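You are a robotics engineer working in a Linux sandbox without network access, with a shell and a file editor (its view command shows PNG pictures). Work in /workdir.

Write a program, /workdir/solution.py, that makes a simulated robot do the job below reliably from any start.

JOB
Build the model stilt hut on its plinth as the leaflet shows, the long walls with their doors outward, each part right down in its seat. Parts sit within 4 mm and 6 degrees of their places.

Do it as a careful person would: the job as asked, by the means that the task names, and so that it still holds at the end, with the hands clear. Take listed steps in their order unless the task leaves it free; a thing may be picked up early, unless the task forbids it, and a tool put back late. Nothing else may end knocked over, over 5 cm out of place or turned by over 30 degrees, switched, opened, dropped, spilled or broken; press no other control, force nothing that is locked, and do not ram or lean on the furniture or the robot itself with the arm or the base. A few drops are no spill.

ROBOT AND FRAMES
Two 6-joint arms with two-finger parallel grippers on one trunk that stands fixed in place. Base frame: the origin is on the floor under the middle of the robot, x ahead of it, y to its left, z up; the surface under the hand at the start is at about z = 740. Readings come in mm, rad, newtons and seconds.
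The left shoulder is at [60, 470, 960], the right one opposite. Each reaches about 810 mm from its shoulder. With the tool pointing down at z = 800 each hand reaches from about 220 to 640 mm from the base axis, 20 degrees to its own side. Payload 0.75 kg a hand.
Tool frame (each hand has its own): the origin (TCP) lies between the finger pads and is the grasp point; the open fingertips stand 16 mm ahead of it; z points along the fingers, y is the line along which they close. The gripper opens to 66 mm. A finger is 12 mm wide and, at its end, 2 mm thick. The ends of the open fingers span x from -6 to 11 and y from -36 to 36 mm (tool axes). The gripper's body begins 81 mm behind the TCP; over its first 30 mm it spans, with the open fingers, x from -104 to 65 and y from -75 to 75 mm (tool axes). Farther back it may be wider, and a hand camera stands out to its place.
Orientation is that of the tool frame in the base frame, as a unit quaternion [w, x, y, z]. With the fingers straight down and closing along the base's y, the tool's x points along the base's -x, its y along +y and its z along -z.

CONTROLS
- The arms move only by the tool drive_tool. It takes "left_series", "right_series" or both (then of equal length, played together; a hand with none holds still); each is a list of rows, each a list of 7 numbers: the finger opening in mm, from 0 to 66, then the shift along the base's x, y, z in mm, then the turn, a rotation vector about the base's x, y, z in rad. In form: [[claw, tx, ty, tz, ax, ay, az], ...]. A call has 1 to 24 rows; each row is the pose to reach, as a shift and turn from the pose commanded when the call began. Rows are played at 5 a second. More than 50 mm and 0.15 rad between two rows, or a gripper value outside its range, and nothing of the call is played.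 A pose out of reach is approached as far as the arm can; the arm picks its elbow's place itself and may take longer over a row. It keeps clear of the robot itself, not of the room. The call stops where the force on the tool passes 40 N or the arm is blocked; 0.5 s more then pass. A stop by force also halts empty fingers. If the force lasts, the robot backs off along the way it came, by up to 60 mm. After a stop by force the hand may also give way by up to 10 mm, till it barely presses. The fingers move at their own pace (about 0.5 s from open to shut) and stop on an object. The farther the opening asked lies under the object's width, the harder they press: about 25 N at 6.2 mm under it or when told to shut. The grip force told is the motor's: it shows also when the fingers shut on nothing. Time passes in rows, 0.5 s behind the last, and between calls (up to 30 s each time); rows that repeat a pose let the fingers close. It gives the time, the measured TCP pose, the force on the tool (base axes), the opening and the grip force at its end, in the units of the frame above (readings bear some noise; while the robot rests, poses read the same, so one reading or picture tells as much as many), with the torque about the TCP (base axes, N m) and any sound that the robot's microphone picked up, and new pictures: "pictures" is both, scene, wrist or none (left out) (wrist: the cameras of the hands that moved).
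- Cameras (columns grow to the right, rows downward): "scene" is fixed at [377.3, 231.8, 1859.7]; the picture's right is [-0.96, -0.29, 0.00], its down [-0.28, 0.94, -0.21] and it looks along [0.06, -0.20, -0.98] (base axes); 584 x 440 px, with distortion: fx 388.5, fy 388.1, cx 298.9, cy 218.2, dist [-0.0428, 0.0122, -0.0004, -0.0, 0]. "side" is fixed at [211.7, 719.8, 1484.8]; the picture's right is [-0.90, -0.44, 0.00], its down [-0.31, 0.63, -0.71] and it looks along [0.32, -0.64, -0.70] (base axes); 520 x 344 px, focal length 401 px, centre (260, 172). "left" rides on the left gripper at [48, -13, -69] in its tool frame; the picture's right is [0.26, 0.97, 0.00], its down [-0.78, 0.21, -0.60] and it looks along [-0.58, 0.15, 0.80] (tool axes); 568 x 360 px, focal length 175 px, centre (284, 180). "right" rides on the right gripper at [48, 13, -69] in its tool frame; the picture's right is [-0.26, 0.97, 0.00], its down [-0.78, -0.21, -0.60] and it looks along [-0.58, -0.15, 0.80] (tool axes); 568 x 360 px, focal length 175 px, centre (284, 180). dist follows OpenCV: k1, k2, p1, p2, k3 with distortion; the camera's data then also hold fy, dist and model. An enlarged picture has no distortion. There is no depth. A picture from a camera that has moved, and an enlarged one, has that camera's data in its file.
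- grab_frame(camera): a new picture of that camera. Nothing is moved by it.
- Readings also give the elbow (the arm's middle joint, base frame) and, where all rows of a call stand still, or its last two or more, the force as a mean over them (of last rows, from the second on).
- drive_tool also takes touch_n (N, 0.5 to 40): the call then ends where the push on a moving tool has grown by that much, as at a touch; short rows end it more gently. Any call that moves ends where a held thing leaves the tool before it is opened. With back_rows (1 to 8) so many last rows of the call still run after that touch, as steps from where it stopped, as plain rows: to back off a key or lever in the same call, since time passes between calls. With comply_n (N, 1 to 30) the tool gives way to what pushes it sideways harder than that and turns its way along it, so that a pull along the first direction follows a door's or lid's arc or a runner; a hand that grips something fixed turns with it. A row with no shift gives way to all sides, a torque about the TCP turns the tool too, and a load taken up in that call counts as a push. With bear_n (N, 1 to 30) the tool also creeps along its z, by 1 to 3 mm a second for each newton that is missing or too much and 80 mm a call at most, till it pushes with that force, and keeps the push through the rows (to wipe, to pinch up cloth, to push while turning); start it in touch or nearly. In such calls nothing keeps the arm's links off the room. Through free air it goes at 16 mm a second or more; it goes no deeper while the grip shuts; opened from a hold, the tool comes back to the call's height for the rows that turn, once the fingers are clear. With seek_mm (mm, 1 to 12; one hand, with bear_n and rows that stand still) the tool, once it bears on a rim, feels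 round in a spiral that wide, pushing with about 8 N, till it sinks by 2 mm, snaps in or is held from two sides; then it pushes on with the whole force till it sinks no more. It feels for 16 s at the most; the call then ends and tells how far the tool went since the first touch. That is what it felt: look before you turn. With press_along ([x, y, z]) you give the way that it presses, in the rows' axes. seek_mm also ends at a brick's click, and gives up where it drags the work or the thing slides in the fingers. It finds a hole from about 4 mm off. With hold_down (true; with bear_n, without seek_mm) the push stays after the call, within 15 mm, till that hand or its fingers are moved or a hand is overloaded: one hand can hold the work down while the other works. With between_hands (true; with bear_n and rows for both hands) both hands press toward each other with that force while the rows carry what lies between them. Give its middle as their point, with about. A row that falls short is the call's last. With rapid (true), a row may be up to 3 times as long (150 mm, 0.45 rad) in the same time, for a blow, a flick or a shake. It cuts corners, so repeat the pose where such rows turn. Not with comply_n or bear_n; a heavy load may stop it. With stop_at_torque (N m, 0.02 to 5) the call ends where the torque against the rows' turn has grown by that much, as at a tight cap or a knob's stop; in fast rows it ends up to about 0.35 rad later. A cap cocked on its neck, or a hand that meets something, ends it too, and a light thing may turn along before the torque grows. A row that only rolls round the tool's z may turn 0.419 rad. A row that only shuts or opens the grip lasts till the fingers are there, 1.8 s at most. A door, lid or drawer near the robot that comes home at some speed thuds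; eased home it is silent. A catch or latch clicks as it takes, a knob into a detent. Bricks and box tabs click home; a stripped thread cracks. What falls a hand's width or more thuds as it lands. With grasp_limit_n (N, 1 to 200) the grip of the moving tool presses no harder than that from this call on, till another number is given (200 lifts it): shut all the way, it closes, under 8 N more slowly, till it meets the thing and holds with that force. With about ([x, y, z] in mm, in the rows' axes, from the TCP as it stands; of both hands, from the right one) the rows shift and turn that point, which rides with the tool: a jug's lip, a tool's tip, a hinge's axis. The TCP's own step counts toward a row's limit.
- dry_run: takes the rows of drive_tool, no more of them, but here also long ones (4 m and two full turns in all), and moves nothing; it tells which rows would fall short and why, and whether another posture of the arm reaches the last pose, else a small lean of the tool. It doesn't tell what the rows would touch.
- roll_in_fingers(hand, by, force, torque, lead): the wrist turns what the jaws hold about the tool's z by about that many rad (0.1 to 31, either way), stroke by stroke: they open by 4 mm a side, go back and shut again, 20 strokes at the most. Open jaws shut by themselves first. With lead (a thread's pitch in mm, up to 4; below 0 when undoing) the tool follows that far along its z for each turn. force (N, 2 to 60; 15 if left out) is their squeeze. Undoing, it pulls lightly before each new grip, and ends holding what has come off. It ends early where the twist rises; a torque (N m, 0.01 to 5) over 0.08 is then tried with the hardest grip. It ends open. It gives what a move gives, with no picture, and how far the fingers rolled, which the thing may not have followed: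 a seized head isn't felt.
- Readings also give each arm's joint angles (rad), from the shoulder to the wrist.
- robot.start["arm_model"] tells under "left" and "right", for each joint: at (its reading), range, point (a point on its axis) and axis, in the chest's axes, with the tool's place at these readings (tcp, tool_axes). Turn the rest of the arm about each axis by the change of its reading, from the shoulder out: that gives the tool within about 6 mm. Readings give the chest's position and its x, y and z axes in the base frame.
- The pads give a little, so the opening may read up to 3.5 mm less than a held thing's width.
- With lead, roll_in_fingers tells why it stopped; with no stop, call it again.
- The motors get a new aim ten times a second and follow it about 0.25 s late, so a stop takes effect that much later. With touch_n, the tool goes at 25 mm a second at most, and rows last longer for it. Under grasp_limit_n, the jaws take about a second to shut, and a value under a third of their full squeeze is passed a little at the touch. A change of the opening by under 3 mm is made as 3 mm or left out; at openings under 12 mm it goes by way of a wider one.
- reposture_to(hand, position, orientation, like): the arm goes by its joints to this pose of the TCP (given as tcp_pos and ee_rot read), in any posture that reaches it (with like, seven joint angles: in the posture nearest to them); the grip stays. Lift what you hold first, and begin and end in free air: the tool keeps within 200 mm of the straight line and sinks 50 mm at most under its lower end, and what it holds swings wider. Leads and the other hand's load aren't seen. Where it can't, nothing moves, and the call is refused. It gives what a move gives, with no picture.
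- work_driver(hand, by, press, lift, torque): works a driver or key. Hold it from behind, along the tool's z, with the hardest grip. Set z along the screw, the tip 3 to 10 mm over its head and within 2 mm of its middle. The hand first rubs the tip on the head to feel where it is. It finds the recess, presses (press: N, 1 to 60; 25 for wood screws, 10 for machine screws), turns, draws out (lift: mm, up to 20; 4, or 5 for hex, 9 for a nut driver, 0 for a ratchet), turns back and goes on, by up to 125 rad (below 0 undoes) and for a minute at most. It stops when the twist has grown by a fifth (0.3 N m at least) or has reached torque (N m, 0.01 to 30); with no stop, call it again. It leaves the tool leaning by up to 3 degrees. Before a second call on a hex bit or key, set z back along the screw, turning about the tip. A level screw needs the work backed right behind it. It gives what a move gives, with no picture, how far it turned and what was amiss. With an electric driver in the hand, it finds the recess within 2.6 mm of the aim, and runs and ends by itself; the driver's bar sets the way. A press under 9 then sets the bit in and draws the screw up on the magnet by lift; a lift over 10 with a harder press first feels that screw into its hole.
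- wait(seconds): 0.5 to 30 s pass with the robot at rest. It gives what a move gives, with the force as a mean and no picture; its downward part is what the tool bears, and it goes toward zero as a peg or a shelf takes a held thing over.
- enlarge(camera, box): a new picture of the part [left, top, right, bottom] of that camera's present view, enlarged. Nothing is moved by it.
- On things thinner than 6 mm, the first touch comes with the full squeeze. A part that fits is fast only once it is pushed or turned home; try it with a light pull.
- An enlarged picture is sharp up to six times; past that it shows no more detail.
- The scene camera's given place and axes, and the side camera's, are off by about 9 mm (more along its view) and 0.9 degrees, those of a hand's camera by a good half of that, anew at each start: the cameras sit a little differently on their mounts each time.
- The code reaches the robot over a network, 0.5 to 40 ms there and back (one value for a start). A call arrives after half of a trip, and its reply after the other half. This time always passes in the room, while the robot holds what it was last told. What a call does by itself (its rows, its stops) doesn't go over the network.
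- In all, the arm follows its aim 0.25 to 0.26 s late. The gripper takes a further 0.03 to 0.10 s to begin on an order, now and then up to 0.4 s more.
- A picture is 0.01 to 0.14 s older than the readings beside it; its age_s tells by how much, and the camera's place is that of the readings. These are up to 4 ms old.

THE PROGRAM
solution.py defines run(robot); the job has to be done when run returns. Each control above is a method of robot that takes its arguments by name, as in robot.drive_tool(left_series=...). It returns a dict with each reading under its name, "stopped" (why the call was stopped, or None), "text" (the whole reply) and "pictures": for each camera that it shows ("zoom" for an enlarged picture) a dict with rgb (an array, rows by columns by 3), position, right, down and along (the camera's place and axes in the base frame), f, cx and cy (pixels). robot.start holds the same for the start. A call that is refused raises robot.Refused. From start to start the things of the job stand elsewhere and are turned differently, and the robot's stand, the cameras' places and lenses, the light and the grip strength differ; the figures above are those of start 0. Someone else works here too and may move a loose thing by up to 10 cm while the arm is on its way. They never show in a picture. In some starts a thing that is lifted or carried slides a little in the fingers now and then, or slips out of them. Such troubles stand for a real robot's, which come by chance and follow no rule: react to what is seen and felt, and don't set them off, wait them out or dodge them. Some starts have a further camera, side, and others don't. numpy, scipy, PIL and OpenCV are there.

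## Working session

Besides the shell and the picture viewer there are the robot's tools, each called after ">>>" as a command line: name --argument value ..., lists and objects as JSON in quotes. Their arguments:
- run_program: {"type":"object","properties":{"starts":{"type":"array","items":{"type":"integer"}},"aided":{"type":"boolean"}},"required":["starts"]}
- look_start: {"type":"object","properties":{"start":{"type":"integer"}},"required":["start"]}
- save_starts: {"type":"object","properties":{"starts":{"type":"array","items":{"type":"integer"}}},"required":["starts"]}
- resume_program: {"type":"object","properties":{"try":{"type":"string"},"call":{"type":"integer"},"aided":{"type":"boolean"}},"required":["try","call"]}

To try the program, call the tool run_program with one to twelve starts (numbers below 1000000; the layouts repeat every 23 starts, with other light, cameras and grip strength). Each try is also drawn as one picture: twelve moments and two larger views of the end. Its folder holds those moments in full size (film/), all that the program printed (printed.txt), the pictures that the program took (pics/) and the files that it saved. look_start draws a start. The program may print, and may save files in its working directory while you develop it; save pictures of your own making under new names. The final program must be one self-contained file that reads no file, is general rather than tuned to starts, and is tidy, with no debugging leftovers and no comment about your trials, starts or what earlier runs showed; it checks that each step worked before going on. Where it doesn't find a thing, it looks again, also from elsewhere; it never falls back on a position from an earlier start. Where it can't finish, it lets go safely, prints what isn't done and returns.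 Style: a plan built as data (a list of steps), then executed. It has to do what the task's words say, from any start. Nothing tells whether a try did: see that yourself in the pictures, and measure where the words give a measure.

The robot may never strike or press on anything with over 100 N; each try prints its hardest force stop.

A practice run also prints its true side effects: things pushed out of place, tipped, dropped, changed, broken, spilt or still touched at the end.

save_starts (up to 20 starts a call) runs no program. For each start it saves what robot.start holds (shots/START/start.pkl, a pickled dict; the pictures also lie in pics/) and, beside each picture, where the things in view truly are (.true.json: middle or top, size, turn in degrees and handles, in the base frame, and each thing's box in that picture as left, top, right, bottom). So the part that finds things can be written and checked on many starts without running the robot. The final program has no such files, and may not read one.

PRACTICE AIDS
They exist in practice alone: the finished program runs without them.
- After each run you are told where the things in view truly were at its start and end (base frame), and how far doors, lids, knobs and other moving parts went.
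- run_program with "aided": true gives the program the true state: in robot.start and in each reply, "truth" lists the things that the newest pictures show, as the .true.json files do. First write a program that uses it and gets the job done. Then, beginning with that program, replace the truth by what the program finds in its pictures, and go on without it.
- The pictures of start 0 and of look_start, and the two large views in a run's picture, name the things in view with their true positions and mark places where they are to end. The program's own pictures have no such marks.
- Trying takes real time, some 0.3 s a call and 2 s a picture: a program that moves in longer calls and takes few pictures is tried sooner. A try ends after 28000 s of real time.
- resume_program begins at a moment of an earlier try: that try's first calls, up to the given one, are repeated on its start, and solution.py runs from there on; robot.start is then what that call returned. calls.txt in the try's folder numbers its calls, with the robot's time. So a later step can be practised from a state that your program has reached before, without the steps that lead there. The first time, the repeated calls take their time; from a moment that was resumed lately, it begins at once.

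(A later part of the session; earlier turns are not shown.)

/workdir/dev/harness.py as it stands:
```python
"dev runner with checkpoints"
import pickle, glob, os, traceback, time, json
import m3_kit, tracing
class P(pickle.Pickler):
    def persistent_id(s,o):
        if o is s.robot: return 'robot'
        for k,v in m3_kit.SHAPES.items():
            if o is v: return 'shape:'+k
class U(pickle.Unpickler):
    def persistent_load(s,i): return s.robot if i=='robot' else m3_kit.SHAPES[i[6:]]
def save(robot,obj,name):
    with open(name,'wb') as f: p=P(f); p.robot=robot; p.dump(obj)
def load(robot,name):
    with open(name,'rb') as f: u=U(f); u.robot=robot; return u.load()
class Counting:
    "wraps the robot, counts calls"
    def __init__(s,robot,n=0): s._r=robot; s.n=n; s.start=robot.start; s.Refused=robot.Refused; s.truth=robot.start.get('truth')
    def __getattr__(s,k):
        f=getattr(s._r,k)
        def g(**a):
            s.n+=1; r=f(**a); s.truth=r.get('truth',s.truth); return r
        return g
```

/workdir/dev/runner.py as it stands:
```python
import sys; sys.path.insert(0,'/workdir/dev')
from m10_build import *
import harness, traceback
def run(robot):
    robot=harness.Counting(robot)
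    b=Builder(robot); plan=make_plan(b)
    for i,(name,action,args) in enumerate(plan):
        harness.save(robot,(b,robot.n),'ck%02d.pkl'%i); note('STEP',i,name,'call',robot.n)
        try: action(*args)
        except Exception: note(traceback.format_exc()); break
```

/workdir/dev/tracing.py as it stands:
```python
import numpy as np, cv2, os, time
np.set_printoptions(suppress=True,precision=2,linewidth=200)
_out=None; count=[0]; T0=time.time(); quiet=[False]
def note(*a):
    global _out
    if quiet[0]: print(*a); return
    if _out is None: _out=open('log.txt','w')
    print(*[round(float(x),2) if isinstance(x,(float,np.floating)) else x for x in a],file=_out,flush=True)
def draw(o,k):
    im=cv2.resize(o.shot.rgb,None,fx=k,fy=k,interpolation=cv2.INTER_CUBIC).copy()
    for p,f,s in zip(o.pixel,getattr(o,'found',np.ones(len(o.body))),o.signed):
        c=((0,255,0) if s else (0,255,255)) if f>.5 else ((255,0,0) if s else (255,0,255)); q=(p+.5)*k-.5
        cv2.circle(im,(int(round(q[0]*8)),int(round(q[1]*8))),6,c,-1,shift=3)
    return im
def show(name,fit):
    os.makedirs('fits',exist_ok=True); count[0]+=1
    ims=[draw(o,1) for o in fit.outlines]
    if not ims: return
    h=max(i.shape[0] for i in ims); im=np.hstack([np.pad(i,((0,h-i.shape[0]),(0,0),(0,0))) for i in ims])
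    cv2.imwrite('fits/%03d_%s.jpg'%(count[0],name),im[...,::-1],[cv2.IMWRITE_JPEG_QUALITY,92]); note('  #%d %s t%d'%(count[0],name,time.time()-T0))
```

View /workdir/runs/029_start16/film.png

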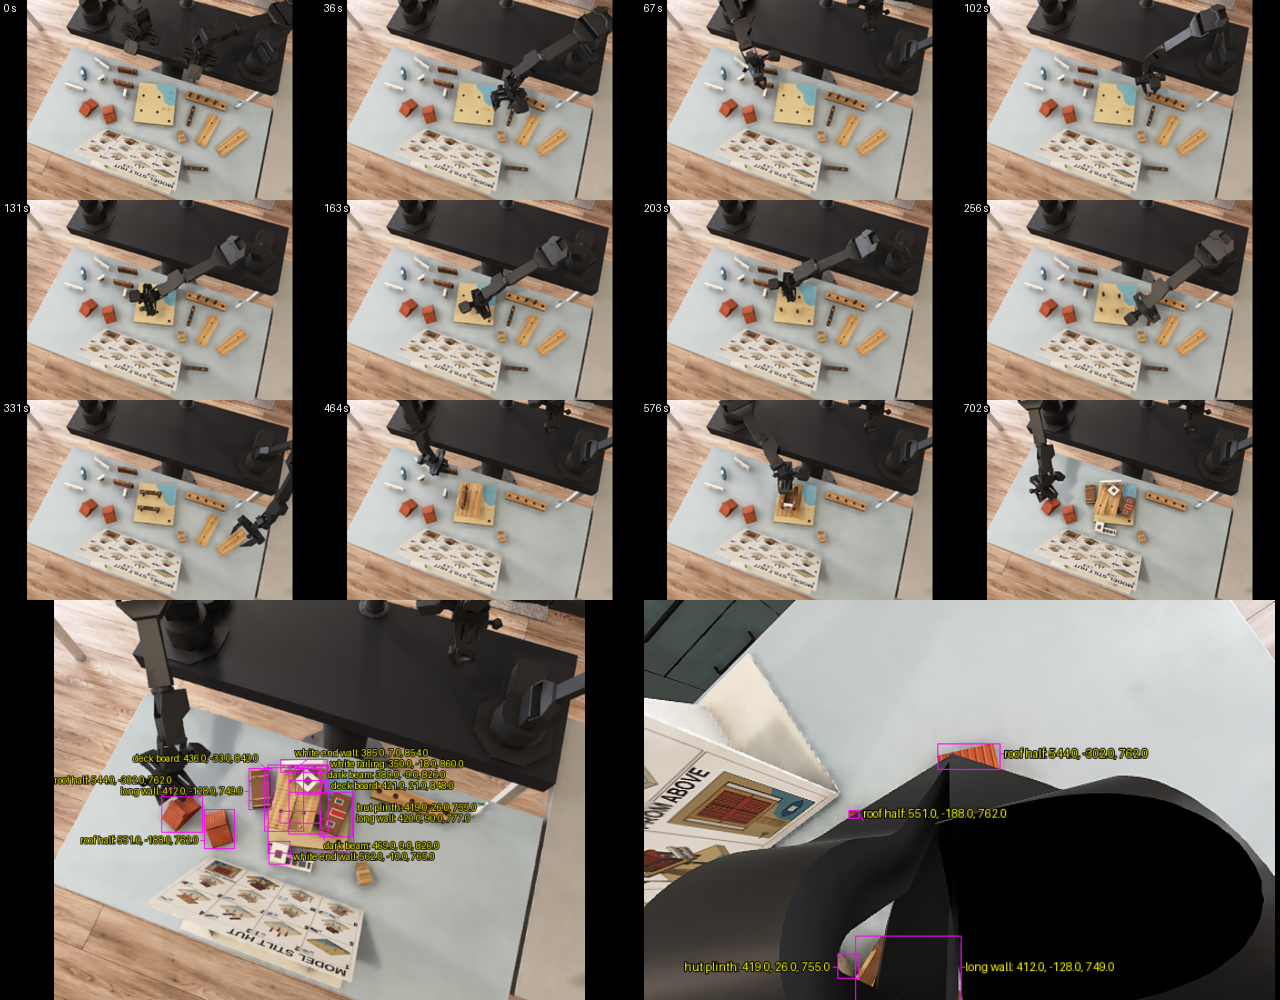

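```bash
cd /workdir; wc -l dev/m*.py dev/runner.py dev/harness.py dev/tracing.py; cat dev/m1_math.py dev/m2_solid.py dev/m3_kit.py
```

```text
   185 dev/m10_build.py
   125 dev/m1_math.py
   104 dev/m2_solid.py
   142 dev/m3_kit.py
   289 dev/m4_vision.py
   174 dev/m5_find.py
   234 dev/m6_arm.py
   175 dev/m7_site.py
   209 dev/m8_plan.py
   243 dev/m9_hand.py
    10 dev/runner.py
    22 dev/harness.py
    20 dev/tracing.py
  1932 total
import copy
import itertools
import math

import cv2
import numpy as np
from scipy.spatial.transform import Rotation

# ---------------------------------------------------------------- poses

UP = np.array([0.0, 0.0, 1.0])
DEG = math.pi / 180


def rot(vector):
    return cv2.Rodrigues(np.asarray(vector, float))[0]


def rot_y(angle):
    c, s = math.cos(angle), math.sin(angle)
    return np.array([[c, 0, s], [0, 1.0, 0], [-s, 0, c]])


def rot_z(angle):
    c, s = math.cos(angle), math.sin(angle)
    return np.array([[c, -s, 0], [s, c, 0], [0, 0, 1.0]])


def rot_vector(matrix):
    return Rotation.from_matrix(matrix).as_rotvec()


def pose(position=(0, 0, 0), rotation=np.eye(3)):
    m = np.eye(4)
    m[:3, :3], m[:3, 3] = rotation, position
    return m


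def upright(x, y, z, yaw=0.0):
    return pose((x, y, z), rot_z(yaw))


def inverse(m):
    return pose(-m[:3, :3].T @ m[:3, 3], m[:3, :3].T)


def apply(m, points):
    return np.asarray(points, float) @ m[:3, :3].T + m[:3, 3]


def shifted(m, shift):
    return pose(m[:3, 3] + shift, m[:3, :3])


def nudge(twist):
    return pose(twist[:3], rot(twist[3:]))


def twist_between(a, b):
    """The twist, in a's own axes, that takes pose a to pose b."""
    d = inverse(a) @ b
    return np.r_[d[:3, 3], rot_vector(d[:3, :3])]


def gap_between(a, b):
    """The shift and turn, in base axes, that take pose a to pose b."""
    return np.r_[b[:3, 3] - a[:3, 3], rot_vector(b[:3, :3] @ a[:3, :3].T)]


def blend(a, b, share):
    gap = gap_between(a, b) * share
    return pose(a[:3, 3] + gap[:3], rot(gap[3:]) @ a[:3, :3])


def yaw_of(m):
    return math.atan2(m[1, 0] - m[0, 1], m[0, 0] + m[1, 1])


def lean_of(m):
    return math.acos(min(1.0, max(-1.0, m[2, 2])))


def wrap(angle):
    return (angle + math.pi) % (2 * math.pi) - math.pi


def norm(v):
    return float(np.linalg.norm(v))


def unit(v):
    return v / (np.linalg.norm(v, axis=-1, keepdims=True) + 1e-12)


def spread(shift, turn, rise=None, lean=None):
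    """Covariance of a pose: sideways mm, degrees about z, mm along z, degrees of lean."""
    rise = shift if rise is None else rise
    lean = turn if lean is None else lean
    return np.diag(np.square([shift, shift, rise, lean * DEG, lean * DEG, turn * DEG]))


def carried(covariance, m):
    """The covariance of a pose, given in the axes of a frame that lies at m in it."""
    adjoint = np.kron(np.eye(2), m[:3, :3])
    adjoint[:3, 3:] = np.cross(m[:3, 3], m[:3, :3].T).T
    return adjoint @ covariance @ adjoint.T


class Frame:
    """A pose that rides on another."""

    def __init__(self, local, parent=None):
        self.local, self.parent = local, parent

    @property
    def world(self):
        return self.local if self.parent is None else self.parent.world @ self.local

    def rides_on(self, other):
        return self is other or (self.parent is not None and self.parent.rides_on(other))

    def attach(self, parent):
        world = self.world
        self.parent = parent
        self.local = world if parent is None else inverse(parent.world) @ world
from m1_math import *
# ---------------------------------------------------------------- shapes

COLOURS = dict(
    table=(165, 172, 176), sand=(210, 186, 139), water=(121, 172, 190), peg=(201, 163, 115),
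    dark=(77, 60, 51), deck=(186, 145, 95), rack=(172, 128, 90), wall=(128, 90, 65),
    rib=(160, 120, 80), white=(237, 234, 232), red=(167, 79, 54), blue=(62, 115, 160),
    green=(55, 125, 70), pane=(70, 80, 92), frame=(150, 62, 58), hole=(48, 38, 26), black=(30, 29, 30),
    paper=(190, 187, 180))
MATERIALS = list(COLOURS)
UNKNOWN = -1


class Solid:
    """A convex body skinned over rings of corners; of a round one only the outline shows."""

    def __init__(self, rings, material, round_=False, paint=False, drawn=True):
        rings = np.asarray(rings, float)
        k, n = rings.shape[:2]
        self.corners = rings.reshape(-1, 3)
        self.material, self.paint, self.round = MATERIALS.index(material), paint, round_
        self.middle = self.corners.mean(0)
        self.radius = np.linalg.norm(self.corners - self.middle, axis=1).max()
        after = np.roll(rings, -1, axis=1)
        sides = np.cross(after[1:] - rings[:-1], rings[1:] - after[:-1]).reshape(-1, 3)
        caps = [np.cross(rings[i], after[i]).sum(0) for i in (0, -1)]
        anchors = np.vstack([(rings[1:] + rings[:-1] + after[1:] + after[:-1]).reshape(-1, 3) / 4,
                             rings[0].mean(0), rings[-1].mean(0)])
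        normals = unit(np.vstack([sides, caps]))
        self.normals = normals * np.sign(((anchors - self.middle) * normals).sum(1))[:, None]
        self.offsets = (self.normals * anchors).sum(1)
        bottom, top, edges = (k - 1) * n, (k - 1) * n + 1, []
        for i, j in itertools.product(range(k), range(n)):
            below = bottom if i == 0 else (i - 1) * n + j
            above = top if i == k - 1 else i * n + j
            if not paint:
                edges.append((rings[i, j], after[i, j], below, above, round_ and 0 < i < k - 1))
                if i < k - 1:
                    edges.append((rings[i, j], rings[i + 1, j], i * n + (j - 1) % n, above, round_))
            elif i == k - 1:
                edges.append((rings[i, j], after[i, j], top, top, False))
        self.edges = [(a, b, self.normals[f], self.normals[g], soft) for a, b, f, g, soft in edges if drawn]


def ring(outline, z):
    return [(x, y, z) for x, y in outline]


def rectangle(x0, x1, y0, y1):
    return [(x0, y0), (x1, y0), (x1, y1), (x0, y1)]


def circle(x, y, diameter, sides=20):
    angles = np.arange(sides) * 2 * math.pi / sides
    radius = diameter / (1 + math.cos(math.pi / sides))
    return np.c_[x + radius * np.cos(angles), y + radius * np.sin(angles)]


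def box(x0, x1, y0, y1, z0, z1, material, **kind):
    outline = rectangle(x0, x1, y0, y1)
    return Solid([ring(outline, z0), ring(outline, z1)], material, **kind)


def turned(x, y, profile, material):
    return Solid([ring(circle(x, y, d), z) for z, d in profile], material, round_=True)


def patch(outline, z, material):
    return Solid([ring(outline, z - 0.02), ring(outline, z + 0.03)], material, paint=True)


def panel(axis, at, a0, a1, z0, z1, material, layer=1):
    """A painted rectangle on the upright face that lies at this x (axis 0) or y (axis 1)."""
    rings = [[(d, a, z) if axis == 0 else (a, d, z) for a, z in rectangle(a0, a1, z0, z1)]
             for d in (at, at + math.copysign(0.03 * layer, at))]
    return Solid(rings, material, paint=True)


class Shape:
    """Solids together, with their edges cut into short pieces."""

    def __init__(self, solids):
        self.solids = solids
        corners = np.vstack([s.corners for s in solids])
        self.low, self.high = corners.min(0), corners.max(0)
        self.middle = (self.low + self.high) / 2
        self.radius = norm(self.high - self.low) / 2
        self.corners, self.core = corners, solids[0].middle
        edges = [(i, *e) for i, s in enumerate(solids) for e in s.edges]
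        self.drawn = bool(edges)
        if edges:
            owner, self.first, self.last, left, right, soft = (np.array(c) for c in zip(*edges))
            cuts = np.ceil(np.linalg.norm(self.last - self.first, axis=1) / 8 + 1e-6).astype(int)
            self.edge = np.repeat(np.arange(len(edges)), cuts)
            self.share = np.concatenate([np.arange(c) / c for c in cuts])
            self.step = ((self.last - self.first) / cuts[:, None])[self.edge]
            self.start = self.first[self.edge] + self.share[:, None] * (self.last - self.first)[self.edge]
            self.owner, self.left, self.right, self.soft = (a[self.edge] for a in (owner, left, right, soft))


class Body(Frame):
    def __init__(self, name, shape, local, parent=None):
        super().__init__(local, parent)
        self.name, self.shape = name, shape
from m2_solid import *
# ---------------------------------------------------------------- the kit (mm; each part stands on z = 0)

TABLE_Z = 740.0
PLINTH_TOP, SOCKET_DEPTH = 24.1, 18.0
HUT_X, HUT_Y = -4.5, 27.5
SPAN, HALF_BAY, RAIL_X = 42.1, 28.6, 79.3
STILT_TOP, BEAM_TOP, DECK_TOP, WALL_TOP = 66.0, 13.7, 7.7, 49.8
FLAG_SOCKET = (-87.6, -80.8)
BOAT_PEGS, STAIR_PEGS = [(39.9, -70.6), (71.9, -70.6)], [(-24.6, -42.7), (-24.6, -70.8)]
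STAIRS_AT = (-24.6, -62.8)
BOTH = (-1, 1)


def peg(x, y, foot, top):
    return turned(x, y, [(foot, 8.0), (top - 2.3, 8.0), (top, 5.3)], "peg")


def hole(x, y, z, diameter):
    return patch(circle(x, y, diameter), z + 0.02, "hole")


def plinth_solids():
    shore = [(110, 12.5), (83.2, -0.1), (57.2, -32.5), (13.45, -44.8), (-6, -73.2), (0.8, -102.5)]
    sockets = [(HUT_X + i * SPAN, HUT_Y + j * SPAN) for i in BOTH for j in BOTH] + [FLAG_SOCKET]
    return ([box(-110, 110, -102.5, 102.5, 0, PLINTH_TOP, "sand")]
            + [patch([(110, -102.5)] + bay, PLINTH_TOP, "water") for bay in (shore[:3], shore[2:])]
            + [hole(x, y, PLINTH_TOP, 14.5) for x, y in sockets]
            + [peg(x, y, PLINTH_TOP, PLINTH_TOP + 7) for x, y in BOAT_PEGS + STAIR_PEGS])


def stilt_solids():
    return [turned(0, 0, [(0, 11.2), (2.3, 13.9), (STILT_TOP, 13.9)], "dark"), peg(0, 0, STILT_TOP, 77)]


def beam_solids():
    return ([box(-8.95, 8.95, -56.6, 56.6, 0, BEAM_TOP, "dark")] + [hole(0, s * SPAN, BEAM_TOP, 8.7) for s in BOTH]
            + [peg(0, s * HALF_BAY, BEAM_TOP, 29.4) for s in BOTH])


def deck_solids():
    return ([box(-88.2, 88.2, -28.15, 28.15, 0, DECK_TOP, "deck")] + [hole(s * SPAN, 0, DECK_TOP, 8.7) for s in BOTH]
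            + [peg(s * RAIL_X, 0, DECK_TOP, 15.05) for s in BOTH])


def wall_solids():
    face = 7.05
    solids = [box(-53.9, 53.9, -face, face, 0, WALL_TOP, "wall"),
              panel(1, -face, -9.8, 9.8, 0.4, 39.4, "white"), panel(1, -face, -7.4, 7.4, 0.4, 36.9, "frame", 2)]
    for s in BOTH:
        solids += [peg(s * HALF_BAY, 0, WALL_TOP, 57.3),
                   box(s * 30.7, s * 34.4, face, 10.55, 0, 46, "rib"), box(s * 49.85, s * 53.3, face, 10.55, 0, 46, "rib"),
                   panel(1, -face, s * 18.4, s * 45.5, 17.1, 37.8, "frame"),
                   panel(1, -face, s * 24.7, s * 39.15, 17.1, 37.8, "white", 2),
                   panel(1, -face, s * 26.6, s * 37.25, 19.0, 35.9, "pane", 3)]
    return solids


def end_solids():
    return [box(-6.95, 6.95, -20.65, 20.65, 0, 49, "white")] + [panel(0, s * 6.95, -9, 9, 17.2, 37.3, "frame") for s in BOTH]


def railing_solids():
    posts = [box(-2.25, 2.25, y - 2.25, y + 2.25, 7.6, 24.1, "white") for y in (0, 17.1, -17.1, 40.3, -40.3, 52.4, -52.4)]
    return ([box(-8, 8, -55, 55, 0, 7.6, "white"), box(-5.85, 5.85, -55, 55, 24.1, 31.8, "white")]
            + [hole(0, s * HALF_BAY, 7.6, 8.7) for s in BOTH] + posts)


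def roof_solids():
    gable = [(-47.2, 0), (47.2, 0), (47.2, 8.7), (6.8, 33.9), (-6.8, 33.9), (-47.2, 8.7)]
    return [Solid([[(s * 27.85, y, z) for y, z in gable] for s in BOTH], "red"), box(-27.6, 27.6, -6.8, 6.8, 33.9, 44.4, "red")]


def boat_solids():
    side = [(1, 0), (0.74, 0.68), (0.44, 1), (-0.44, 1), (-0.74, 0.68)]
    hull = [(s * 45.9 * a, s * 13 * b) for s in BOTH for a, b in side]
    return [Solid([ring(hull, 0), ring(hull, 14.1)], "blue", round_=True), box(-13.8, 13.8, -7.8, 7.8, 14.1, 23.2, "white")]


def stairs_solids():
    return [box(-15, 15, -30.2 + 8.66 * i, 30.2, 9.87 * i, 9.87 * (i + 1), "deck") for i in range(7)]


def flag_solids():
    pennant = Solid([[(-3, s, 93.4), (-3, s, 109), (-29.9, s, 101.2)] for s in BOTH], "green")
    return [turned(0, 0, [(0, 11.2), (2.3, 13.8), (60.6, 13.8), (68.9, 6.6)], "white"), turned(0, 0, [(68.9, 6.6), (111.9, 6.6)], "white"), pennant]


def rack_solids():
    return [box(-110.25, 110.25, -22.05, 22.05, 0, 17.7, "rack")] + [hole(46 * i, 0, 17.7, 15.7) for i in range(-2, 3)]


def leaflet_solids():
    board = [(0, 2.5), (3, 0.5), (153, 259), (150, 261)]
    return [Solid([[(x, s * 212, z) for x, z in board] for s in BOTH], "paper")]


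def table_solids():
    return [box(-300, 300, -600, 600, -25, 0, "table")]


SHAPES = {name: Shape(make()) for name, make in dict(
    plinth=plinth_solids, rack=rack_solids, stilt=stilt_solids, beam=beam_solids, deck=deck_solids, wall=wall_solids,
    end=end_solids, railing=railing_solids, roof=roof_solids, boat=boat_solids, stairs=stairs_solids,
    flag=flag_solids, leaflet=leaflet_solids, table=table_solids).items()}
TWOFOLD = {"rack", "stilt", "beam", "deck", "end", "railing", "roof", "boat"}
KIT = dict(deck=2, roof=2, beam=2, wall=2, stairs=1, boat=1, railing=2, end=2, flag=1, stilt=4)
RACK_FLOOR = 4.0


class Seat:
    """A part's place on the plinth, how deep it sinks into it, and the seats that guide it at points (x, y)."""

    def __init__(self, label, kind, x, y, z, depth, guides=(), yaw=0.0):
        self.label, self.kind, self.depth, self.guides = label, kind, depth, guides
        self.place, self.part, self.spare = upright(x, y, z, yaw), None, min(depth - 4.5, 38.0)
        turns = 24 if kind == "stilt" else 2 if kind in TWOFOLD else 1
        self.variants = [self.place @ upright(0, 0, 0, 2 * math.pi * i / turns) for i in range(turns)]


def leaflet_stages():
    """The seats, grouped and ordered as the leaflet's steps."""
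    across, along = {-1: "left", 1: "right"}, {-1: "front", 1: "back"}
    foot = PLINTH_TOP - SOCKET_DEPTH
    floor = foot + STILT_TOP + BEAM_TOP + DECK_TOP
    at = lambda x, y: (HUT_X + x, HUT_Y + y)
    stilts = {(i, j): Seat(f"{along[j]} {across[i]} stilt", "stilt", *at(i * SPAN, j * SPAN), foot, SOCKET_DEPTH)
              for i in BOTH for j in BOTH}
    beams = {i: Seat(f"{across[i]} beam", "beam", *at(i * SPAN, 0), foot + STILT_TOP, 11.0,
                     [(stilts[i, j], at(i * SPAN, j * SPAN)) for j in BOTH]) for i in BOTH}
    on_beams = lambda j: [(beams[i], at(i * SPAN, j * HALF_BAY)) for i in BOTH]
    decks = {j: Seat(f"{along[j]} deck board", "deck", *at(0, j * HALF_BAY), floor - DECK_TOP, 15.7, on_beams(j)) for j in BOTH}
    walls = {j: Seat(f"{along[j]} long wall", "wall", *at(0, j * HALF_BAY), floor, 8.0, on_beams(j), (j + 1) * math.pi / 2)
             for j in BOTH}
    between = lambda guides, x: [(guides[j], at(x, j * HALF_BAY)) for j in BOTH]
    ends = [Seat(f"{across[i]} end wall", "end", *at(i * SPAN, 0), floor, WALL_TOP, between(walls, i * SPAN)) for i in BOTH]
    railings = [Seat(f"{across[i]} railing", "railing", *at(i * RAIL_X, 0), floor, 7.35, between(decks, i * RAIL_X)) for i in BOTH]
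    roofs = [Seat(f"{across[i]} roof half", "roof", *at(i * HALF_BAY, 0), floor + WALL_TOP, 7.5, between(walls, i * HALF_BAY))
             for i in BOTH]
    yard = [Seat("boat", "boat", *np.mean(BOAT_PEGS, 0), PLINTH_TOP, 7.0), Seat("stairs", "stairs", *STAIRS_AT, PLINTH_TOP, 7.0)]
    flag = [Seat("flagpole", "flag", *FLAG_SOCKET, foot, SOCKET_DEPTH)]
    return [list(stilts.values()), list(beams.values()), list(decks.values()), list(walls.values()), ends, railings, roofs, yard, flag]
```

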